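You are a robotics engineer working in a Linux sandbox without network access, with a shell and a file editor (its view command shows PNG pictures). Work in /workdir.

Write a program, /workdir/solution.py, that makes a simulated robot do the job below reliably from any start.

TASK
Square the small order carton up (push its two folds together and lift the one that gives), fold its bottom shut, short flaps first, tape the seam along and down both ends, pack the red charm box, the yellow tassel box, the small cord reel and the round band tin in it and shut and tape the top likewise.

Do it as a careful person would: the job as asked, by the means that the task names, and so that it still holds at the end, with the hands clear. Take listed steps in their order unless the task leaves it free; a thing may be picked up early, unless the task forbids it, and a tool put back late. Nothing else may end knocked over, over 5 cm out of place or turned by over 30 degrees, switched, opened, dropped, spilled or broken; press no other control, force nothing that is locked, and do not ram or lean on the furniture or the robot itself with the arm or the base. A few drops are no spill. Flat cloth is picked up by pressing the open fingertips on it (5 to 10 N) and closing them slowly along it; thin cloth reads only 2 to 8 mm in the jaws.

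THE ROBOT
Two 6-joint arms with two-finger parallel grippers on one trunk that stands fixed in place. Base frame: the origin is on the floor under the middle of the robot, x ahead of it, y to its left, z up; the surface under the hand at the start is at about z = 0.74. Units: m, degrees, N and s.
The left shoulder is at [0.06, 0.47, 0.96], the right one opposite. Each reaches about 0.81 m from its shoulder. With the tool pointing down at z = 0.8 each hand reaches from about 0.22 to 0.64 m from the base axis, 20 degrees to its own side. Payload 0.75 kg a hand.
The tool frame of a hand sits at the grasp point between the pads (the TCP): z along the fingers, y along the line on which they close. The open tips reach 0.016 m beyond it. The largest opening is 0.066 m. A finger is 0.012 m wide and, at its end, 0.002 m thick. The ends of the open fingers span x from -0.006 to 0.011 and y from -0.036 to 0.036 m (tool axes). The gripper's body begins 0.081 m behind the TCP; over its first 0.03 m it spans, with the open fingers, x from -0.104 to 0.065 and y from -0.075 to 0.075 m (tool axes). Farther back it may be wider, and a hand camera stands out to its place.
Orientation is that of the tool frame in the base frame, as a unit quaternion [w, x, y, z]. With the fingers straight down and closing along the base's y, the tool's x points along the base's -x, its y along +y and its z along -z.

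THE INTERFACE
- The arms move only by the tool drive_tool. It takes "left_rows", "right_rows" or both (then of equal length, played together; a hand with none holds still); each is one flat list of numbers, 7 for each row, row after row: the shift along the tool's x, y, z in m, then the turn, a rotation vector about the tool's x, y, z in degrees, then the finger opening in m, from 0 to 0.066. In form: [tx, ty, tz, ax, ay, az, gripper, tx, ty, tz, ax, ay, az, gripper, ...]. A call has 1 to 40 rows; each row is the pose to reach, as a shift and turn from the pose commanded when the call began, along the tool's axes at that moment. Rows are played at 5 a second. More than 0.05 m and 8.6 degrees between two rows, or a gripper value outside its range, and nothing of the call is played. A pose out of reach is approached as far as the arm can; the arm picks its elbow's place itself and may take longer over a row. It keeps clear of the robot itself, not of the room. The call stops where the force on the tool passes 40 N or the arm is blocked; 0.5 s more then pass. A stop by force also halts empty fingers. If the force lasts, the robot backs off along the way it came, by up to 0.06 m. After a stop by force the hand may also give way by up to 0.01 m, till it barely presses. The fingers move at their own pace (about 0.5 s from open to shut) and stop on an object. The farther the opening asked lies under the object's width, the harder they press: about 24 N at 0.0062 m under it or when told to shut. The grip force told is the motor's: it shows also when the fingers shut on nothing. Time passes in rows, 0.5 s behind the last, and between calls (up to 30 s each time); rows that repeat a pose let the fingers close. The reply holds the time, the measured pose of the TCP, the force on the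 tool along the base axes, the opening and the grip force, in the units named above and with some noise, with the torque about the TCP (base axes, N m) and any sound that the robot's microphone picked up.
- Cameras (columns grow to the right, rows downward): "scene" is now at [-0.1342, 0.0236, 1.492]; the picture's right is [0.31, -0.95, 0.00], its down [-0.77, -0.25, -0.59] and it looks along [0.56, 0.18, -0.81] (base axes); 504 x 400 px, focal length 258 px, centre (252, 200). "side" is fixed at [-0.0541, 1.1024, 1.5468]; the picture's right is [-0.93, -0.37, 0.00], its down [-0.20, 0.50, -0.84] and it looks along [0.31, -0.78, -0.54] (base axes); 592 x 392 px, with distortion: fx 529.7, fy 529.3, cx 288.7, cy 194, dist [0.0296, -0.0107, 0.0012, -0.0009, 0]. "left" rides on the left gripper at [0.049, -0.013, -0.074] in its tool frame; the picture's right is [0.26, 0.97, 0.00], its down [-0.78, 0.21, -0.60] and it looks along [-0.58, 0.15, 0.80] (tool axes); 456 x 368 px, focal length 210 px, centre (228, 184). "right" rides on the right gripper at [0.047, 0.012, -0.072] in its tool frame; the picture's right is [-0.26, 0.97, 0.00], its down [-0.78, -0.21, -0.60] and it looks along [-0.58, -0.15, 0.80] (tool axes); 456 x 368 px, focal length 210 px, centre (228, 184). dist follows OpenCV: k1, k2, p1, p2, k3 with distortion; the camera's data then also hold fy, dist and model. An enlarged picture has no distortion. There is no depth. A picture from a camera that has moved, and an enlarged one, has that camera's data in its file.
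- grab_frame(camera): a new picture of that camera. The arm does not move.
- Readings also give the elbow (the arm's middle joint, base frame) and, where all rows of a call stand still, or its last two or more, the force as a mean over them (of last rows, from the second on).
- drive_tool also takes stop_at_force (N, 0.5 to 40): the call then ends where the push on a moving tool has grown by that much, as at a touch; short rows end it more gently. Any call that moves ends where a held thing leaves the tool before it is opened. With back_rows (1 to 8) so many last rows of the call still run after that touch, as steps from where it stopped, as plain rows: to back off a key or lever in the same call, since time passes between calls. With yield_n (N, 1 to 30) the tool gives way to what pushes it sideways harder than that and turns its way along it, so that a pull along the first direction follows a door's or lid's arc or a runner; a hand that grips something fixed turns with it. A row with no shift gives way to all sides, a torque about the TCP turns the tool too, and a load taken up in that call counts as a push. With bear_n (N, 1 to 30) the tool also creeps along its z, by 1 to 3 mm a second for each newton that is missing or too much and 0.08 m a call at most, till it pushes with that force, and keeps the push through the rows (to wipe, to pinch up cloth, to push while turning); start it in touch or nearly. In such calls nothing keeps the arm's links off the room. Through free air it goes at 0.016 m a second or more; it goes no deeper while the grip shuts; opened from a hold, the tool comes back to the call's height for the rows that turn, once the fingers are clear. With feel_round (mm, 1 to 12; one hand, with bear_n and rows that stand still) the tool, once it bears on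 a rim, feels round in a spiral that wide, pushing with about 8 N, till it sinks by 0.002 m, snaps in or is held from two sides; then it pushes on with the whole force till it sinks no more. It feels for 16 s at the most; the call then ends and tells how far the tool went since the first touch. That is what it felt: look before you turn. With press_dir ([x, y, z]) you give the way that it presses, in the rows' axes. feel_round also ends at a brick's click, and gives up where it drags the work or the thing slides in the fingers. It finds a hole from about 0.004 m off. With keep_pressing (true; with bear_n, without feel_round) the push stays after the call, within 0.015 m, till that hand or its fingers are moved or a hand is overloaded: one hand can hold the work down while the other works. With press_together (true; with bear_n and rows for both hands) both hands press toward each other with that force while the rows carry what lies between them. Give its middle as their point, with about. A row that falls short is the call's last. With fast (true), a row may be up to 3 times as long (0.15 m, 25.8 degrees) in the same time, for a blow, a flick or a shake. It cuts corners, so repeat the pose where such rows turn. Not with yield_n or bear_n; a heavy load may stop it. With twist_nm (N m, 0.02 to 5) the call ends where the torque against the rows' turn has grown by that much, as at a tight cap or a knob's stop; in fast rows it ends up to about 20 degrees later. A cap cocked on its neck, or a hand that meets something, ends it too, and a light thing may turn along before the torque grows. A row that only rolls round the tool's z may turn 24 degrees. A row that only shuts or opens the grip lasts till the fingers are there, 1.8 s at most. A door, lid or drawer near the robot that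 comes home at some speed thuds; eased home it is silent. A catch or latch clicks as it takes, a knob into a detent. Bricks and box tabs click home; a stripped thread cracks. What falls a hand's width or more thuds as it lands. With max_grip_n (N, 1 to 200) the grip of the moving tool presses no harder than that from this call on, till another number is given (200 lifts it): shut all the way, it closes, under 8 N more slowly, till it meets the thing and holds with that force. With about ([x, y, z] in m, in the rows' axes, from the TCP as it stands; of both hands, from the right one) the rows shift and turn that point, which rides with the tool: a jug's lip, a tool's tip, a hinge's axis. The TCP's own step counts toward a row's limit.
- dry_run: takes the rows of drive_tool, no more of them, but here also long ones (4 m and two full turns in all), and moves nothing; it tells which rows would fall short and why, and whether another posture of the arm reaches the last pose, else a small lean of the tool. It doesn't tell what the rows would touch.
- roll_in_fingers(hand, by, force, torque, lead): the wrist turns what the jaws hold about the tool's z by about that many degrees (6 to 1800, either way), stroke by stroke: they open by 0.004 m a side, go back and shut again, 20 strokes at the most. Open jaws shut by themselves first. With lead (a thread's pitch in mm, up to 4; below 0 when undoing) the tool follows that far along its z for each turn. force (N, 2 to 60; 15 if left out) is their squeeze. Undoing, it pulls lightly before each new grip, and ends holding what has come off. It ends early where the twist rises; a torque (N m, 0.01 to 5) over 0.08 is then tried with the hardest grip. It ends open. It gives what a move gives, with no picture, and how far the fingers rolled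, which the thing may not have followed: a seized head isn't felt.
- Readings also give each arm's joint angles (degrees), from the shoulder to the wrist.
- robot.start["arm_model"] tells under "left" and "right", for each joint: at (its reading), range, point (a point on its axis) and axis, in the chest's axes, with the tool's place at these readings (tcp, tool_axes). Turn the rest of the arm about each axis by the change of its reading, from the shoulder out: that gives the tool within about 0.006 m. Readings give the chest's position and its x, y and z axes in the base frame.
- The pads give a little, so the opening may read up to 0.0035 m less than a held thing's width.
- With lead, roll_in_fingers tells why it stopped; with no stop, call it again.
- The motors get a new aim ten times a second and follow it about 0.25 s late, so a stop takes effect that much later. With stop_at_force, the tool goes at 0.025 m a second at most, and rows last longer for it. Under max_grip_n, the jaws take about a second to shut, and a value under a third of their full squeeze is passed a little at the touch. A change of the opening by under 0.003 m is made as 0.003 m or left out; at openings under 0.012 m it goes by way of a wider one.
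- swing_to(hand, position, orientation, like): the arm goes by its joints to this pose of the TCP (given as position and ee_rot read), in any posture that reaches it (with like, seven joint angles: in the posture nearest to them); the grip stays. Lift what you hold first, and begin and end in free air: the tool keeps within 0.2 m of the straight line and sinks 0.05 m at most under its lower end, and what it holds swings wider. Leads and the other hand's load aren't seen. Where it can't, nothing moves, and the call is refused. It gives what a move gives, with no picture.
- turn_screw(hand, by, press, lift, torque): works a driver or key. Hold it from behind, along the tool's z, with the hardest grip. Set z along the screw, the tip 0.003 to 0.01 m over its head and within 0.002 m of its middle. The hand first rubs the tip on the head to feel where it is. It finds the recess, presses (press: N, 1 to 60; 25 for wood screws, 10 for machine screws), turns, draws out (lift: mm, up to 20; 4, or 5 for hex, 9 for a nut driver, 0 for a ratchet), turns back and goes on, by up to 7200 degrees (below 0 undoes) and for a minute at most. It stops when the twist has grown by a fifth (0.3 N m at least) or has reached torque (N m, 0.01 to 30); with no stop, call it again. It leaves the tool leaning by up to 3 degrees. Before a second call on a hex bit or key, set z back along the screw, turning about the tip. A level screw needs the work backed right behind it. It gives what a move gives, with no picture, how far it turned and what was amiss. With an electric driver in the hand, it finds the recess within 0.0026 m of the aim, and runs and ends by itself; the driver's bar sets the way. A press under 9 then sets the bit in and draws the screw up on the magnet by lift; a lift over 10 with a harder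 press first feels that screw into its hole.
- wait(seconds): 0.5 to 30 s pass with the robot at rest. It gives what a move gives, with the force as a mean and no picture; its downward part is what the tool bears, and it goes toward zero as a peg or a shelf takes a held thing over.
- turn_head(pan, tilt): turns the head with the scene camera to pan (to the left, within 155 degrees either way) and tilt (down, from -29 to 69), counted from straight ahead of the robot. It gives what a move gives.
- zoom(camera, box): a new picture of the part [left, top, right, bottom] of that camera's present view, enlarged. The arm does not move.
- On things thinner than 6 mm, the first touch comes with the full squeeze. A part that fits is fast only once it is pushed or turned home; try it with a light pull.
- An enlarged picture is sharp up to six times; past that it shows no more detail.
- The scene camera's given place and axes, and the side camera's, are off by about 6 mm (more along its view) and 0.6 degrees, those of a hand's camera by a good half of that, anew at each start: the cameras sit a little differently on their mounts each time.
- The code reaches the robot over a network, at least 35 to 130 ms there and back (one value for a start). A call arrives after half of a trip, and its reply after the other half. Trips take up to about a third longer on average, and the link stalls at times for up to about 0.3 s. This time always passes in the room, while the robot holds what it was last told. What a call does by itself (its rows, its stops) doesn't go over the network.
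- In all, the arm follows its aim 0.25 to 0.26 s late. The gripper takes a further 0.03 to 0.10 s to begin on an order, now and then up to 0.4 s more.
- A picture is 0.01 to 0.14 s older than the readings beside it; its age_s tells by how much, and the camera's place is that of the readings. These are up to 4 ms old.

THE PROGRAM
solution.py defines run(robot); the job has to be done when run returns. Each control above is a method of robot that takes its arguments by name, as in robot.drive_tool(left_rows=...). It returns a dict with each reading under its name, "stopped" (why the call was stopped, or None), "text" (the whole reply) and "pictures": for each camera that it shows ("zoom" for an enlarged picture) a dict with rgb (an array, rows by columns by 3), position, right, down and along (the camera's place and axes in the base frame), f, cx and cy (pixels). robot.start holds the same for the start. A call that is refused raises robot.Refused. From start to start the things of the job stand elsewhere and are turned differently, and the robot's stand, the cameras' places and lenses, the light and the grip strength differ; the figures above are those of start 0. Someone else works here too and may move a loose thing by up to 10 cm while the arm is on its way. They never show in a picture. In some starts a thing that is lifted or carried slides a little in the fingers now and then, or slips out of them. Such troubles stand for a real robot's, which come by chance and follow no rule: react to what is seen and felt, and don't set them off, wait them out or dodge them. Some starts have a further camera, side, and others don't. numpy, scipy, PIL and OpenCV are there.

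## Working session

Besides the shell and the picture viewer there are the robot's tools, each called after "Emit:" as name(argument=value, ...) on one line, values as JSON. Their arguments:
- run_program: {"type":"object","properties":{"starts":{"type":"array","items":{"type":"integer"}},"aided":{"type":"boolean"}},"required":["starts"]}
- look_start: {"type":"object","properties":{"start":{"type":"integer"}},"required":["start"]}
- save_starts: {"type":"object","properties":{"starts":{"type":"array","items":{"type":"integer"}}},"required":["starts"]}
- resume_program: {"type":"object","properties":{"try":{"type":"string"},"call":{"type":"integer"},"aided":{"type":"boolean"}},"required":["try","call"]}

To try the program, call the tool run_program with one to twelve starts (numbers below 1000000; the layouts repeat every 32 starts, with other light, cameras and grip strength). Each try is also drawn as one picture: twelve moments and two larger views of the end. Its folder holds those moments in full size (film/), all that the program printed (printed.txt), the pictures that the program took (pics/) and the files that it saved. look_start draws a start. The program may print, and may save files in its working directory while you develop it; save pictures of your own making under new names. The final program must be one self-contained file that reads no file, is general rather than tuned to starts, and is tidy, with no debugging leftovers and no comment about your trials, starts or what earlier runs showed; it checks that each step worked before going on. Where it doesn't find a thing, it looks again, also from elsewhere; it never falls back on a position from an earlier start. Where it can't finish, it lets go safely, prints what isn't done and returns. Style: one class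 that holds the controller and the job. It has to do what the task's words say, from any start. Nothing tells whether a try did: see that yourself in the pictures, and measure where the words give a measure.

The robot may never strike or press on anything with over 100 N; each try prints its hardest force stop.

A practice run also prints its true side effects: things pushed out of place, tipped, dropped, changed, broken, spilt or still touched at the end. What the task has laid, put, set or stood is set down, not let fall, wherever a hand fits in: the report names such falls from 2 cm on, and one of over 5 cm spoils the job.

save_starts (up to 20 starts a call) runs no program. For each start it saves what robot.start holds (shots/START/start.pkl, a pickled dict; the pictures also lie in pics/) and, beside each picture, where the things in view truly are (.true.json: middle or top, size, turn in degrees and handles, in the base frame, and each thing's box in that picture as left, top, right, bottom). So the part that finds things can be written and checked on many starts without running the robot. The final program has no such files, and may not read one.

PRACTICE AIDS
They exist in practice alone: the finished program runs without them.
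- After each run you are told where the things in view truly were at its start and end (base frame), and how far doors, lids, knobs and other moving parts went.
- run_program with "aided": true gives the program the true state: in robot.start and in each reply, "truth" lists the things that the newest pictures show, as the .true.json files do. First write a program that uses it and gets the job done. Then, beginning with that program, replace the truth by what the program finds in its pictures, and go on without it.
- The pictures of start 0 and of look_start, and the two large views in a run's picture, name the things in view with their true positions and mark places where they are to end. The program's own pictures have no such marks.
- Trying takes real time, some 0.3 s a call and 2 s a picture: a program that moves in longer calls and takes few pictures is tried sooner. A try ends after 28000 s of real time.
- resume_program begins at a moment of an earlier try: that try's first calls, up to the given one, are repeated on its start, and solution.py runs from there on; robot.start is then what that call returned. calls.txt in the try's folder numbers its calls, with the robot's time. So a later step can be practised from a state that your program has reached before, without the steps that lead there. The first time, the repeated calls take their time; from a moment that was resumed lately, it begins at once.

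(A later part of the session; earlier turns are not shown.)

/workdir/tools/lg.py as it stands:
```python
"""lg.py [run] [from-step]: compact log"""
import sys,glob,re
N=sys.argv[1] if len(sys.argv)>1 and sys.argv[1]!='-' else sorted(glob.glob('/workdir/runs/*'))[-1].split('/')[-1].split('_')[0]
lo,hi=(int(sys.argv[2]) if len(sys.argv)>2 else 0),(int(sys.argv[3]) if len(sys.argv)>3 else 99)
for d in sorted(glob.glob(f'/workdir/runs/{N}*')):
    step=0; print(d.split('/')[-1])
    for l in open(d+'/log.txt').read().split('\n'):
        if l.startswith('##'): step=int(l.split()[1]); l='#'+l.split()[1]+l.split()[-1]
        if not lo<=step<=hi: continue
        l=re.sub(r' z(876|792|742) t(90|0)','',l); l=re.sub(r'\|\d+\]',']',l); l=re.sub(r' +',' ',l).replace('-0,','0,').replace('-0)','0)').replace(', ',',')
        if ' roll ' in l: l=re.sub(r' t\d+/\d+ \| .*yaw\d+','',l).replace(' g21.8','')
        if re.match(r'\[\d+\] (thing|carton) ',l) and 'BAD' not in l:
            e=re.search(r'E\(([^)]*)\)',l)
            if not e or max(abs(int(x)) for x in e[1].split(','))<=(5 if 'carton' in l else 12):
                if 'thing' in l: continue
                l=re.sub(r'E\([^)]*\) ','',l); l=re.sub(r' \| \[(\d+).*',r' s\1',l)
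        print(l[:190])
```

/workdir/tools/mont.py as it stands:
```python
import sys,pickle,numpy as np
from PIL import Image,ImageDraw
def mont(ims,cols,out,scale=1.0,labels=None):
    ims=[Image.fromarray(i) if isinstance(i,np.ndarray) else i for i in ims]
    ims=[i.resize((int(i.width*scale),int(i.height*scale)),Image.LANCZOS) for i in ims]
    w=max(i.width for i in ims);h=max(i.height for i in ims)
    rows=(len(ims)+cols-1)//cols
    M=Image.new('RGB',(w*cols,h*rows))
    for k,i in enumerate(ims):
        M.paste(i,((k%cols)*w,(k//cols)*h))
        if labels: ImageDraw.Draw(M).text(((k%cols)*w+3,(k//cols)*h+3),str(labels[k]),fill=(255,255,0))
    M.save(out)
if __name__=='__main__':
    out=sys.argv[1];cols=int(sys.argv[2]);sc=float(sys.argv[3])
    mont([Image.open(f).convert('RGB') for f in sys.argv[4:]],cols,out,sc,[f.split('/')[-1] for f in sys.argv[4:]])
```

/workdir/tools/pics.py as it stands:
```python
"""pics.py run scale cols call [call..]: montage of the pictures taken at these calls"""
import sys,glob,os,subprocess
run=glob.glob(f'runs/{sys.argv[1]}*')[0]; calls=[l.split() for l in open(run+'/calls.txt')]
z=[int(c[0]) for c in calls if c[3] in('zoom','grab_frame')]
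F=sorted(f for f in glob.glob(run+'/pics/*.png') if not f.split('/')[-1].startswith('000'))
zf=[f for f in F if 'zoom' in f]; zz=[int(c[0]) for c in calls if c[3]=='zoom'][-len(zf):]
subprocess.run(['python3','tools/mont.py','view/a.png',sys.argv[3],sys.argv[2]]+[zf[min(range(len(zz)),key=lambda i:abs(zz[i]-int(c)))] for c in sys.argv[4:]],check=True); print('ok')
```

```bash
cd /workdir && python3 tools/lg.py 074 0 3 | cut -c1-175
```

```text
074_start13
#0@0
 head -1,-1,0 -0.4
 tips [[1,0],[2,-0]]
 tips [[5,0],[-2,2]]
 edge 0.23 wall -0.67
#1@37
[38] aside charm [0.388,0.303,0.758] [0.383,0.33,0.758]: item-tcp(-59,-86,369) t0
[47] at charm: L e(0,1,0) F(1,0,1) g66 item-tcp(4,-3,9) t0
[50] gripped charm: L e(0,1,-1) F(0,0,4) g51 item-tcp(4,-4,8) t0
[58] aside band [0.447,-0.24,0.755] [0.473,-0.28,0.755]: item-tcp(-110,157,373) t0
[66] at band: R e(1,1,3) F(-1,0,2) g66 item-tcp(12,-1,10) t0
[69] gripped band: R e(2,1,3) F(-1,0,2) g53 item-tcp(12,-1,10) t0
[77] aside cord [0.359,-0.315,0.759] [0.323,-0.3,0.759]: item-tcp(-27,86,362) t0
[80] thing cor 3% E(4,-14,0)
[87] at cord: R e(1,1,0) F(0,0,1) g66 item-tcp(13,3,1) t0
[90] gripped cord: R e(2,3,0) F(-2,-1,2) g54 item-tcp(14,3,1) t0
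#2@97
[100] carton 2% wall2 s4
[105] touch 0.744: L e(0,0,0) F(-4,5,15) g40 R e(0,-1,-3) F(1,0,0) g66 | wall2
[107] touch 0.739: L e(0,0,0) F(-2,4,17) g40 R e(0,0,0) F(-7,-4,14) g66 | wall2
 STOP 108 stopped in row 5 (left hand): the force on the tool passed its limit at 40 N (the readings are from 
!TROUBLE stopped in row 5 (left hand): the force on the tool passed its limit at 40 N (the readings
[113] carton 2% s4
[116] carton 2% wall2 s4
[120] touch 0.744: L e(0,0,0) F(-4,4,13) g40 R e(0,1,-2) F(0,0,0) g66 | wall2
[122] touch 0.739: L e(0,0,0) F(-3,3,10) g40 R e(0,0,0) F(-3,-3,9) g66 | wall2
[124] folds 0.217 -0.214 [0.004,-0.001]: L e(7,5,0) F(-6,18,20) g39 R e(5,-6,0) F(-2,-21,18) g66 | wall2
[126] opened 22: L e(5,1,-1) F(0,11,2) g39 R e(-1,-1,-10) F(4,-14,1) g66 | wall22
 STOP 127 stopped in row 4 (left hand): the force on the tool passed its limit at 40 N (the readings are from 
!TROUBLE stopped in row 4 (left hand): the force on the tool passed its limit at 40 N (the readings
[131] carton 2% E(-13,-6,-2) | [4,0,0]
[134] carton 2% wall4 s4
[138] touch 0.744: L e(0,0,0) F(-4,3,16) g40 R e(0,0,-2) F(0,1,1) g66 | wall4
[140] touch 0.739: L e(0,0,0) F(-4,5,19) g40 R e(0,0,0) F(-3,-1,9) g66 | wall4
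 STOP 141 stopped in row 4 (left hand): the force on the tool passed its limit at 42 N (the readings are from 
!TROUBLE stopped in row 4 (left hand): the force on the tool passed its limit at 42 N (the readings
[142] end : L e(0,0,0) F(-4,2,6) g40 R e(0,0,0) F(-2,-1,6) g66 | wall4
FAILED RuntimeError('dev stop') ['attempt:606','note:1384']

074_start18
#0@0
 head -2,-2,0 -0.3
 tips [[1,1],[0,1]]
 tips [[2,-3],[-4,-4]]
 edge 0.22 wall -0.68
#1@37
[38] aside charm [0.323,0.229,0.758] [0.3,0.26,0.758]: item-tcp(9,-159,370) t0
[48] at charm: L e(-1,0,0) F(0,-1,2) g66 item-tcp(4,-2,9) t0
[51] gripped charm: L e(-1,1,-1) F(1,-1,6) g51 item-tcp(4,1,8) t0
[60] aside band [0.477,-0.268,0.755] [0.49,-0.28,0.755]: item-tcp(-143,128,373) t0
[71] at band: R e(1,0,1) F(-2,-1,1) g66 item-tcp(8,0,10) t0
[74] gripped band: R e(2,2,1) F(-1,-1,1) g53 item-tcp(9,-6,10) t0
[82] aside cord [0.355,-0.275,0.759] [0.34,-0.3,0.759]: item-tcp(-20,128,364) t0
[93] at cord: R e(-2,1,0) F(0,0,0) g66 item-tcp(2,-5,8) t0
[96] gripped cord: R e(-1,1,0) F(-2,-1,2) g54 item-tcp(2,-7,8) t0
#2@103
[106] carton 1% wall2 s4
[111] touch 0.744: L e(0,0,0) F(-5,5,18) g41 R e(0,-1,-3) F(1,1,0) g66 | wall2
[113] touch 0.745: L e(0,0,0) F(-5,4,17) g41 R e(0,0,0) F(1,0,5) g65 | wall2
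 STOP 114 stopped in row 6 (left hand): the force on the tool passed its limit at 40 N (the readings are from 
!TROUBLE stopped in row 6 (left hand): the force on the tool passed its limit at 40 N (the readings
[119] carton 1% s4
[122] carton 1% wall2 s4
[125] touch 0.744: L e(0,0,0) F(-2,5,14) g41 R e(-1,1,-1) F(0,1,2) g66 | wall2
[127] touch 0.741: L e(0,0,0) F(-2,4,14) g40 R e(0,0,0) F(-2,-1,10) g65 | wall2
[129] folds 0.207 -0.206 [0.004,0.001]: L e(5,-5,0) F(0,10,10) g40 R e(3,2,0) F(-4,-16,18) g66 | wall2
[131] opened 22: L e(4,1,-1) F(-3,16,5) g40 R e(0,0,-5) F(2,-14,1) g65 | wall23
[133] opened 50: L e(7,7,-2) F(-4,16,16) g40 R e(-6,8,-4) F(-1,-5,2) g66 | wall53
[135] opened 85: L e(8,-4,8) F(1,6,25) g40 R e(-5,4,-9) F(-2,-4,0) g66 | wall94
[139] leaning : L e(-1,-1,-2) F(1,0,-1) g40 R e(10,-4,4) F(-4,-11,19) g65 | wall135 d(8,3) yaw97
[142] carton 1% wall80 d(9,2) yaw97 s80
#3@142
[145] carton 1% wall80 d(15,1) yaw97 s80
[148] clamped : L e(-2,1,1) F(-5,13,4) g59 R e(2,1,2) F(0,-10,3) g0 | wall86 d(4,7) yaw98
[150] clamped : L e(-4,-1,-1) F(-2,10,-2) g60 R e(3,3,-1) F(2,-10,-2) g0 | wall87 pitch-4 d(-2,8) yaw98 z867 t1
[152] clamped : L e(-4,-2,-1) F(-5,10,0) g60 R e(2,0,-2) F(0,-10,0) g0 | wall81 pitch-46 d(6,-69) yaw105 z958 t91
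[154] clamped : L e(-4,-3,4) F(0,3,1) g60 R e(-2,6,0) F(-1,-4,0) g0 | wall76 R0 L-0 F0 pitch-10 d(13,-49) yaw118 z881 t86
[156] carton 3% E(-16,2,-2) wall79 R-0 F0 L0 N0 d(17,-66) yaw129 | [98,3,0]
[158] carton 3% E(-19,2,-2) wall78 R-0 F0 L0 N0 d(17,-3) yaw129 | [100,3,2]
[160] carton 3% E(-24,0,-1) wall76 R-0 F0 L0 N0 d(18,-3) yaw129 z876 t89 | [102,1,1]
[162] carton 3% E(-23,0,-1) wall76 R-0 F0 L0 N0 d(24,-1) yaw129 z876 t89 | [102,1,1]
[164] carton 2% E(-21,-1,0) wall76 R-0 L0 F0 N0 d(23,1) yaw129 | [103,5,0]
074_start24
#0@0
 head -1,0,0 -0.3
 tips [[2,3],[-3,1]]
 tips [[2,-2],[0,-1]]
 edge 0.28 wall -0.78
#1@37
[38] aside tassel [0.481,0.173,0.756] [0.52,0.19,0.756]: item-tcp(-155,-226,362) t0
[50] at tassel: L e(-2,0,-2) F(0,0,1) g66 item-tcp(-4,-3,9) t0
[53] gripped tassel: L e(-2,1,-5) F(-1,1,3) g44 item-tcp(-2,-1,6) t0
 STOP 54 stopped in row 6 (left hand): the held thing left the tool; the commanded pose is now the measured o
!TROUBLE stopped in row 6 (left hand): the held thing left the tool
[56] carton 1% s4
[57] aside tassel [0.481,0.169,0.756] [0.52,0.19,0.756]: item-tcp(-149,-230,364) t0
[67] at tassel: L e(2,-2,4) F(0,0,1) g66 item-tcp(-4,0,15) t0
[70] gripped tassel: L e(1,-1,2) F(0,0,4) g44 item-tcp(-3,-1,13) t0
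[78] aside charm [0.352,0.168,0.758] [0.35,0.25,0.758]: item-tcp(-21,-224,371) t0
[90] at charm: L e(2,-1,6) F(0,0,1) g66 item-tcp(2,2,15) t0
[93] gripped charm: L e(2,0,5) F(-2,2,4) g51 item-tcp(1,1,14) t0
#2@100
[103] carton 1% wall2 s4
[108] touch 0.745: L e(0,0,0) F(-2,3,4) g40 R e(1,0,0) F(0,0,1) g66 | wall2
[110] touch 0.741: L e(0,0,0) F(-1,1,2) g39 R e(0,0,0) F(-5,-1,12) g66 | wall2
[112] folds 0.195 -0.219 [0.005,0.001]: L e(-10,-18,1) F(0,10,2) g39 R e(1,-12,0) F(-5,-18,12) g66 | wall2
[114] opened 22: L e(2,-2,-1) F(0,14,0) g38 R e(-2,-1,-4) F(-1,-15,1) g66 | wall23
[116] opened 50: L e(2,-3,-1) F(6,4,3) g39 R e(-1,0,-2) F(-3,-6,4) g66 | wall52
[118] opened 85: L e(1,-2,1) F(1,4,2) g39 R e(-1,2,-3) F(-2,-4,2) g66 | wall88
[122] leaning : L e(-2,-5,-2) F(0,-1,-2) g39 R e(3,-5,5) F(-9,-12,20) g66 | wall135 d(10,7) yaw90
[125] carton 2% wall78 d(11,8) yaw90 s77
#3@125
[128] carton 2% wall78 d(17,0) yaw90 s77
[133] clamped : L e(-1,3,-2) F(-4,15,1) g60 R e(1,-1,2) F(-2,-13,4) g0 | wall88 d(4,8) yaw89
[135] clamped : L e(-1,3,-6) F(-1,12,-3) g60 R e(3,-3,-5) F(0,-12,-2) g0 | wall89 pitch4 d(4,9) yaw89 z865 t1
[137] clamped : L e(-5,-1,3) F(0,9,-2) g60 R e(2,-4,-4) F(0,-10,-1) g0 | wall87 pitch-7 d(94,-191) yaw101 z949 t89
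[139] clamped : L e(2,1,10) F(-1,8,3) g60 R e(3,-3,5) F(-2,-10,6) g0 | wall90 L-0 R-0 F0 N1 d(-2,0) yaw99
[141] carton 2% wall90 L-0 R-0 F0 N1 d(-1,0) yaw99 s90
[143] carton 2% wall90 L-0 R-0 F0 N1 d(1,-1) yaw99 s90
074_start3
#0@0
 head -4,-1,0 -0.5
 tips [[0,4],[-5,1]]
 tips [[3,4],[-4,6]]
 edge 0.28 wall -0.63
#1@37
[38] aside band [0.442,-0.257,0.755] [0.328,-0.29,0.755]: item-tcp(-113,142,379) t0
[47] at band: R e(3,1,2) F(-1,-1,1) g66 item-tcp(11,4,10) t0
[50] gripped band: R e(5,1,3) F(0,0,0) g52 item-tcp(12,4,9) t0
#2@57
[60] carton 1% wall2 s4
[65] touch 0.741: L e(0,0,0) F(-2,1,7) g40 R e(-1,-1,-2) F(-2,-2,0) g66 | wall2
[67] touch 0.74: L e(0,0,0) F(-3,2,7) g40 R e(0,0,0) F(-2,-1,5) g65 | wall2
[69] folds 0.222 -0.199 [0.001,0.0]: L e(3,9,0) F(-6,22,13) g40 R e(-2,8,1) F(-3,-14,5) g66 | wall2
[71] opened 22: L e(0,-1,-1) F(3,14,2) g40 R e(4,1,1) F(2,-12,2) g65 | wall25
[73] opened 50: L e(7,14,-2) F(-4,10,7) g40 R e(-4,10,0) F(0,-2,-1) g66 | wall48
[75] opened 85: L e(5,12,0) F(-2,11,9) g40 R e(14,-11,6) F(-2,-8,4) g66 | wall66
[79] leaning : L e(10,40,-7) F(-3,17,2) g40 R e(47,-56,-18) F(-1,-20,-3) g66 | wall2 pitch70 d(181,29) yaw94 z892 t33
[82] carton 5% E(8,-2,-7) wall9 pitch40 d(138,-16) yaw95 z760 t9 | [12,0,0]
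!TROUBLE the carton sank back
[85] carton 4% E(8,-2,-7) wall9 d(77,-8) yaw95 z760 t9 | [11,0,0]
 TEXT 86 right hand out of reach,approached as far as the arm can: row 17 (row 17: joint 2 at its end (1 is at the shoulder); short by 0.0
[90] carton 5% wall8 s4
[94] carton 5% wall8 s4
[99] touch 0.742: L e(0,0,0) F(-4,3,11) g41 R e(-1,-2,-2) F(0,0,0) g66 | wall8 thud
[101] touch 0.741: L e(0,0,0) F(-6,4,13) g41 R e(0,0,0) F(-3,-3,8) g66 | wall8
[103] folds 0.228 -0.191 [0.002,0.001]: L e(0,15,0) F(-10,25,22) g41 R e(-11,16,0) F(-3,-12,3) g65 | wall9
[105] opened 22: L e(-2,-1,-2) F(3,15,3) g40 R e(0,-2,-5) F(-2,-17,3) g66 | wall30
 STOP 106 stopped in row 7 (left hand): the force on the tool passed its limit at 40 N (the readings are from 
!TROUBLE stopped in row 7 (left hand): the force on the tool passed its limit at 40 N (the readings
[110] carton 6% E(-12,-8,-11) wall9 | [4,0,0]
[113] carton 6% wall9 s4
[118] touch 0.772: L e(0,0,0) F(0,3,4) g40 R e(0,-1,-5) F(-1,-1,1) g66 | wall9
[120] touch 0.764: L e(0,0,0) F(-1,1,8) g40 R e(0,-1,-4) F(-1,-1,0) g66 | wall9
!TROUBLE the left hand did not get down to the table
[121] end : L e(0,0,0) F(-1,1,8) g40 R e(0,-1,-4) F(-1,-1,0) g66 | wall9
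FAILED RuntimeError('dev stop') ['attempt:606','note:1384']
```

```bash
cd /workdir && python3 tools/pics.py 074_start18 0.8 4 135 150 152 154 && python3 tools/lg.py 074_start24 4 9 | cut -c1-150
```

```text
ok
074_start24
#4@143
[146] carton 2% wall90 L-0 R-0 N1 F0 d(1,-1) yaw99 s90
[148] shorts in : L e(5,2,5) F(-2,3,3) g66 R e(9,-7,6) F(-1,-4,5) g66 | wall90 L89 R88 F0 N1 d(0,-4) yaw99
 STOP 149 stopped in row 4 (right hand): the held thing left the tool; the commanded pose is now the measured 
[152] shorts bent : L e(-1,-3,5) F(1,-3,-1) g20 R e(2,3,14) F(2,5,0) g21 | wall88 L159 R151 F0 N1 d(2,-8) yaw100
[155] carton 1% wall88 L94 R92 F0 N1 d(3,-8) yaw99 s91
#5@155
[158] carton 1% wall88 N1 L94 F0 R92 d(2,-2) yaw99 s91
[160] held : L e(1,-1,-1) F(2,-2,1) g50 R e(7,-4,10) F(1,-2,0) g0 | wall88 L110 N1 F0 R92 pitch-8 d(7,-6) yaw99 z876 t89
[162] near down : L e(-1,-2,0) F(2,-1,-1) g50 R e(-3,0,-6) F(-1,-7,4) g0 | wall88 L108 N90 F0 R92 pitch-4 d(16,-16) yaw94 z873 t88
[166] carton 1% wall88 N53 L94 F0 R92 d(15,-16) yaw94 z872 t88 s91
#6@166
[169] carton 0% wall88 L94 R92 N53 F0 d(4,-2) yaw94 z872 t88 s91
[174] clamped : L e(1,2,4) F(-5,18,4) g60 R e(7,-7,-2) F(-2,-19,1) g0 | wall88 L94 R92 N55 F0 d(2,6) yaw95 z872 t89
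[176] clamped : L e(9,10,5) F(-6,22,5) g60 R e(2,-1,-3) F(3,-11,-2) g0 | wall90 L94 R92 N56 F0 d(-111,22) yaw92 z873 t89
[178] clamped : L e(-2,-2,3) F(-11,11,1) g60 R e(5,-7,1) F(5,-8,-1) g0 | wall89 L94 R92 N62 F0 d(-3,-7) yaw148 z878 t89
[181] carton 2% wall88 R92 L94 N53 F0 d(-4,-3) yaw149 s90
[184] carton 2% wall88 F0 N53 L94 R92 d(2,-1) yaw149 s91
[186] far down : L e(6,6,2) F(-3,7,13) g0 R e(-2,1,3) F(-2,-3,0) g0 | wall88 F90 N53 L94 R92 d(3,-2) yaw150
[189] carton 2% wall88 F53 N53 L94 R92 d(2,-2) yaw150 s91
#7@189
[195] tent : L e(-2,3,4) F(2,-4,12) g45 R e(-4,2,5) F(1,1,-1) g0 | wall88 L94 N90 F90 R92 d(4,-1) yaw150
[209] at tape: L e(-2,3,4) F(2,-2,11) g46 R e(4,-2,10) F(0,-1,1) g44 gunyaw3/5.0 tool9
[212] gripped tape: L e(-2,3,4) F(2,-2,11) g46 R e(4,-2,10) F(-2,1,6) g23 gunyaw3/5.0 tool9
[214] carton 2% wall88 L94 N90 F90 R92 d(5,0) yaw150 s92
 route -19,5,112,20,45,141 -26,-14,91,22,62,47 26,21,51,18,72,-35
 roller [-3,-5,-28] [-2,5,1] 0.09
 gun centre off -5,1,-17
[224] roll (-0.134,-0.06) read(-113,11,-55) F(-7,4,-4) g22.6 gun(-6,3,-16)
[226] roll (np.float64(-0.11276767270335118),0) read(-103,10,10) F(-3,-3,-4) g23.0 gun(-5,4,-16) z877 t90 rip
[228] roll (-0.106,0.036) read(-113,5,36) F(-3,5,-1) gun(-3,1,-16) z877 t90 rip
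[231] roll (-0.106,0.008) read(-104,2,16) F(0,0,-1) gun(-3,1,-16)
[233] roll (-0.025,0.008) read(-27,4,15) F(-2,2,5) gun(-3,1,-15) rip,rip
[238] roll (0.126,0.008) read(114,3,5) F(-2,-3,3) gun(-7,4,-17) rip,rip,rip
[240] roll (0.15,-0.03) read(162,1,-31) F(0,0,-4) gun(-9,4,-18)
[244] roll (0.134,-0.03) read(126,4,-19) F(10,3,-3) g23.3 gun(-7,0,-19) rip
[246] roll (np.float64(0.12617965521745533),-0.065) read(118,5,-50) F(6,0,-2) g24.2 gun(-6,0,-17)
[248] roll (0.13,0.1) read(125,3,106) F(0,1,-6) g22.8 gun(-3,1,-16) snap
 route 82,6,64,-33,77,11 35,-11,66,-30,92,62 -19,5,112,20,45,141
[258] carton 2% wall88 N90 R92 L94 F90 d(-6,-8) yaw154 s92
 taped [42,41,40,39,37,35,31,26,20,14,48,2,3]
!TROUBLE the tape does not cover the seam and the near end
[261] carton 2% wall88 N90 R92 L94 F90 d(0,-1) yaw154 s92
[265] carton 3% wall88 L94 R92 N90 F90 d(1,-1) yaw154 s91
[270] clamped : L e(-3,1,2) F(-13,11,1) g60 R e(4,-1,4) F(14,-1,0) g0 | wall88 L94 R92 N90 F90 d(1,-8) yaw155 z876 t89
[272] clamped : L e(1,-1,-1) F(-7,-1,3) g60 R e(7,-6,9) F(5,-7,-1) g0 | wall88 L94 R92 N90 F90 d(5,-1) yaw154 z878 t90
[274] clamped : L e(-5,-2,0) F(-6,-1,2) g60 R e(4,-1,6) F(14,-4,1) g0 | wall88 L94 R92 N90 F90 d(0,-10) yaw150 z877 t90
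[277] carton 3% wall88 L94 R92 N90 F90 d(0,-8) yaw150 s90
[283] tent : L e(-6,1,4) F(-1,0,14) g46 R e(3,2,9) F(-3,-2,-1) g0 | wall88 L94 N90 F90 R92 d(1,-4) yaw150
[295] at tape: L e(-6,1,4) F(-1,0,13) g46 R e(4,-3,4) F(0,0,1) g44 gunyaw9/12.0 tool9
[298] gripped tape: L e(-6,1,4) F(0,0,13) g46 R e(5,-2,4) F(-2,2,2) g22 gunyaw9/12.0 tool9
 STOP 299 stopped in row 5 (right hand): the held thing left the tool; the commanded pose is now the measured 
!TROUBLE stopped in row 5 (right hand): the held thing left the tool
[300] end : L e(-6,1,4) F(-2,0,5) g46 R e(0,0,0) F(0,0,1) g0 | wall88 L94 N90 F90 R92 d(1,-4) yaw150
FAILED RuntimeError('dev stop') ['attempt:606','note:1384']
```

View /workdir/view/a.png

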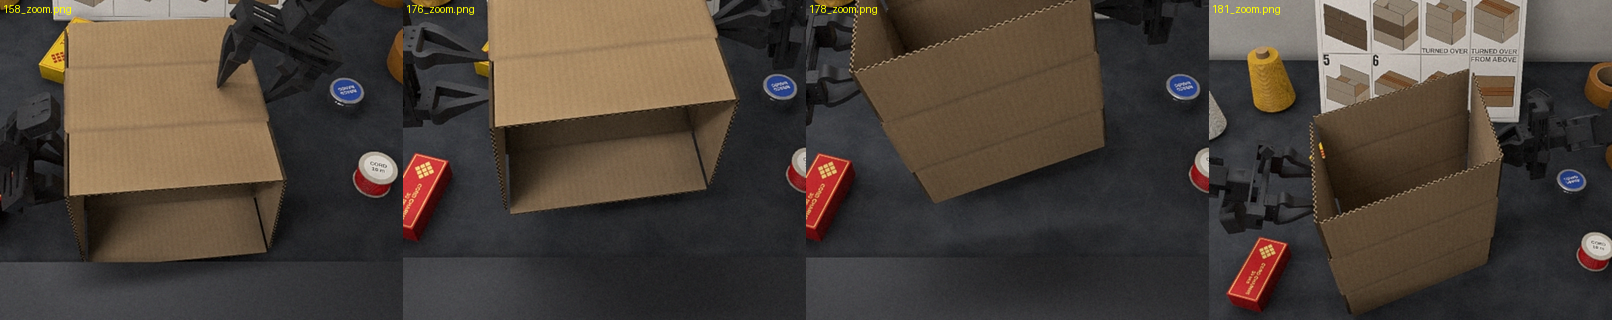

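```bash
cd /workdir && grep -E '^\[(224|226|228|233|238|244|246|248)\]' runs/074_start24/log.txt | sed -E 's/.*(read\([^)]*\)).*R92 /\1 /' ; tail -n 7 runs/074_start18/log.txt | cut -c1-170; grep -E ' roll ' runs/071*/log.txt | sed -E 's/.*(read\([^)]*\) F\([^)]*\)).*[LRNF][0-9]+ /\1 /' | head -10; cat tools/offline.py
```

```text
read(-113,11,-55) d(2,-1) yaw150 z876 t90
read(-103,10,10) pitch-4 d(4,-4) yaw150 z877 t90 rip
read(-113,5,36) d(3,-1) yaw150 z877 t90 rip
read(-27,4,15) d(1,-0) yaw150 z876 t90 rip, rip
[238] roll (0.126, 0.008) read(114,3,5) F(-2,-3,3) g21.8 gun(-7,4,-17) t96/92 | wall88 F90 L94 N90 d(2,-3) yaw150 z876 t90 rip, rip, rip
read(126,4,-19) N90 d(-0,-3) yaw151 z876 t90 rip
read(118,5,-50) N90 d(-5,-3) yaw154 z876 t90
read(125,3,106) N90 d(-5,-3) yaw154 z876 t90 snap
   TEXT 186 left hand out of reach, approached as far as the arm can: row 1 (row 1: the arm would meet the robot's body; short by 0.029 m and 
   TEXT 187 left hand out of reach, approached as far as the arm can: row 1 (row 1: the arm would meet the robot's body; short by 0.028 m and 
   TEXT 188 left hand out of reach, approached as far as the arm can: row 1 (row 1: the arm would meet the robot's body; short by 0.031 m and 
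[189|279] clamped : L e(-22,23,25) F(-0,0,1) g60 R e(3,-7,-3) F(2,1,-1) g0 | wall76 L0 R-0 F0 N0 d(21,2) yaw129 z876 t90
!TROUBLE the hands do not hold the carton by its ends
[190|279] end : L e(-22,23,25) F(-0,0,1) g60 R e(3,-7,-3) F(2,1,-1) g0 | wall76 L0 R-0 F0 N0 d(21,2) yaw129 z876 t90
FAILED RuntimeError('dev stop') ['attempt:606', 'note:1384']
read(-111,1,39) F(-3,4,-2) d(-0,-0) yaw149 z876 t90 rip
read(-104,7,20) F(-2,2,9) d(-1,0) yaw149 z876 t90 rip
read(-28,4,19) F(-2,2,5) d(-0,-0) yaw149 z876 t90 rip, rip
read(90,4,9) F(-2,-2,6) d(0,-4) yaw149 z876 t90 rip, rip, rip
read(163,-0,-15) F(0,-0,-3) d(0,-4) yaw149 z876 t90 rip
read(138,12,-5) F(15,2,11) d(-1,-3) yaw149 z876 t90
read(123,0,111) F(0,2,-5) d(-1,-3) yaw149 z876 t90 snap
read(-106,5,35) F(-3,4,-2) d(-0,-1) yaw149 z876 t90 rip, rip
read(-105,3,17) F(-0,-0,2) d(-0,-1) yaw149 z876 t90
read(-32,4,16) F(-1,3,5) d(-0,-1) yaw149 z876 t90 rip, rip
"""kinematic check of the job on the saved layouts: offline.py [layouts]"""
import sys,pickle,inspect,re
src=open('src/geom.py').read()+open('src/eye.py').read()+open('src/job.py').read().replace('#CTRL','\n'+open('src/ctrl.py').read()).replace('#SEE','')
exec(src); exec(open('tools/chk.py').read())
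LAY=pickle.load(open('dev/layouts.pkl','rb'))
STEPS=('square','stand_up','slide','turn_over','fold_short_flaps','fold_near_flap','fold_far_flap','hold_flaps_shut','flare_near_flap','lay_tape','put_back','put_down','flatten','align','pack','pick','park','survey','make_room','move_aside')
ERR={}; BACK=pickle.load(open('dev/back.pkl','rb'))
ASIDE=[]
class R0:
    def __init__(s,st): s.start=dict(st)
class Off(Job):
    def __init__(s,k):
        s.T,st=LAY[k]; super().__init__(R0(st)); s.log={}; s.w={}; s.k=k
    def call(s,name,**kw): return s.now
    def note(s,*a):
        if a[0]=='aside': ASIDE.append('%d:%s%.0f'%(s.k,a[1].split()[-2][0],100*norm(a[2]-a[3]))+('!%.0f,%.0f'%tuple(vec(*s.free_room(a[1],a[3]))*1000) if min(s.free_room(a[1],a[3])-vec(.011,.029))<0 else ''))
    def play(s,tracks,**kw):
        for h in tracks:
            g=s.goal[h]; x,y,z,w=Rotation.from_matrix(g.R).as_quat(); s.now[h+'_position']=g.p; s.now[h+'_ee_rot']=[w,x,y,z]; s.gap[h]=tracks[h][-1][2]; s.sent[h]=g[:2]
        return True
    def width(s,h):
        f=inspect.stack()[1].frame.f_locals
        return SIZE[f['name']][1] if f.get('name',GUN)!=GUN else .022
    def command(s,h,before,q,strain):
        f=sys._getframe(); names=[]
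        while f: names.append(f.f_code.co_name); f=f.f_back
        step=[n for n in names if n in STEPS][0]; tr='travel' in names
        s.log.setdefault((s.stance[0]+':'+step+('/t' if tr else ''),h),[]).append((q,s.gap[h],[list(x) for x in LOAD[s.held[h].name]] if s.held[h] else [],dict(s.things),s.joints(OTHER[h])))
        return forward(h,q)
    def survey(s):
        a,b=vec(*s.T['left wall']['centre']),vec(*s.T['back wall']['centre']); s.centre=vec(*((.17*a+.24*b)/.41)[:2],TABLE); s.yaw=azimuth(a-b)
        for n in (RED,YELLOW,REEL,TIN): s.things[n]=vec(*s.T[n]['centre']),s.T[n]['yaw']
        g=s.T.get('red tape gun',{'centre':[s.centre[0]+.03,min(s.centre[1]-.39,-.33),.769],'yaw':(s.k*7)%19-8}); s.things[GUN]=vec(*g['centre']),g['yaw']; s.leaflet=block((BACK[s.k]+.015,s.centre[1]-.22,.7),(1,s.centre[1]+.25,1.05)); s.park(*HANDS)
    def travel(s,h,way):
        try: super().travel(h,way)
        except Trouble as e:
            f=[x.function for x in inspect.stack() if x.function in STEPS][0]; ERR.setdefault((s.stance,f,str(e)),[]).append((s.k,posture(h,way.p,way.R).round().astype(int).tolist()))
            s.goal[h]=way; s.play({h:[(0,0,way.gap or 0)]})
    def touch_table(s,*a): return 0.0
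    def find_carton(s): pass
    def sight_carton(s,*a): return True
    def taped(s): return True
    def attempt(s,f,*a): f()
    def retreat(s): pass
    def run(s):
        for _,f in s.plan(): f()
    def find(s,*a): pass
    def find_roller(s): pass
    def sight(s,*a): return True
FIX=dict(table=block((.1,-1,0),(1,1,.74)),plat=block((-.4,-1,0),(.18,1,.83)))
out={}
for k in [int(a) for a in sys.argv[1:]] or [k for k in range(32) if k!=27]:
    j=Off(k)
    try: j.run()
    except Trouble as e: print(k,'TROUBLE',e,[f.name for f in __import__('traceback').extract_tb(sys.exc_info()[2])][2:],j.stance)
    for (tag,h),rows in j.log.items():
        o=out.setdefault((tag,h),{})
        def put(key,v):
            if key not in o or v<o[key][0]: o[key]=(v,k)
        for q,gap,load,things,qo in rows[::2]+rows[-1:]:
            d=np.minimum(q-LOWEST,HIGHEST-q); put('q%d'%(d.argmin()+1),d.min()) if d.min()>=3 or not put('q%d'%(d.argmin()+1),d.min()) else 0; o.setdefault('_',{}).setdefault('q%d'%(d.argmin()+1),{})[round(d.min(),6),k]=q
            p,R=forward(h,q)
            if not hasattr(j,'P'): j.P={g:np.vstack([v[::2] for n,v in parts(g,.05).items() if n!='fing']) for g in HANDS}
            C=p+j.P[h]@R.T; c,r=arm_shape(h,q,np.array(load+[[0,0,-.2,.035]]))
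            for n,b in list(FIX.items())+[('leaf',j.leaflet)]+[(n.split()[-2][:4],(m,turn(Z,y),SIZE[n]/2)) for n,(m,y) in things.items()]:
                put(n,1000*min(box_distance(C,b).min(),(box_distance(c[0],b)-r)[(len(load) if n=='table' else 0):].min()))
print(*ASIDE)
for k,v in ERR.items(): print(k,len(v),v[:2])
for (tag,h),o in out.items():
    Q=o.pop('_'); bad=' '.join('%s=%.0f(%d)'%(n,v,k) +(str(Q[n][round(v,6),k].round().astype(int).tolist()).replace(' ','') if n[0]=='q' else '') for n,(v,k) in o.items() if v<(1 if n[0]=='q' else 12))
    if bad: print(tag,h[0],bad)
```

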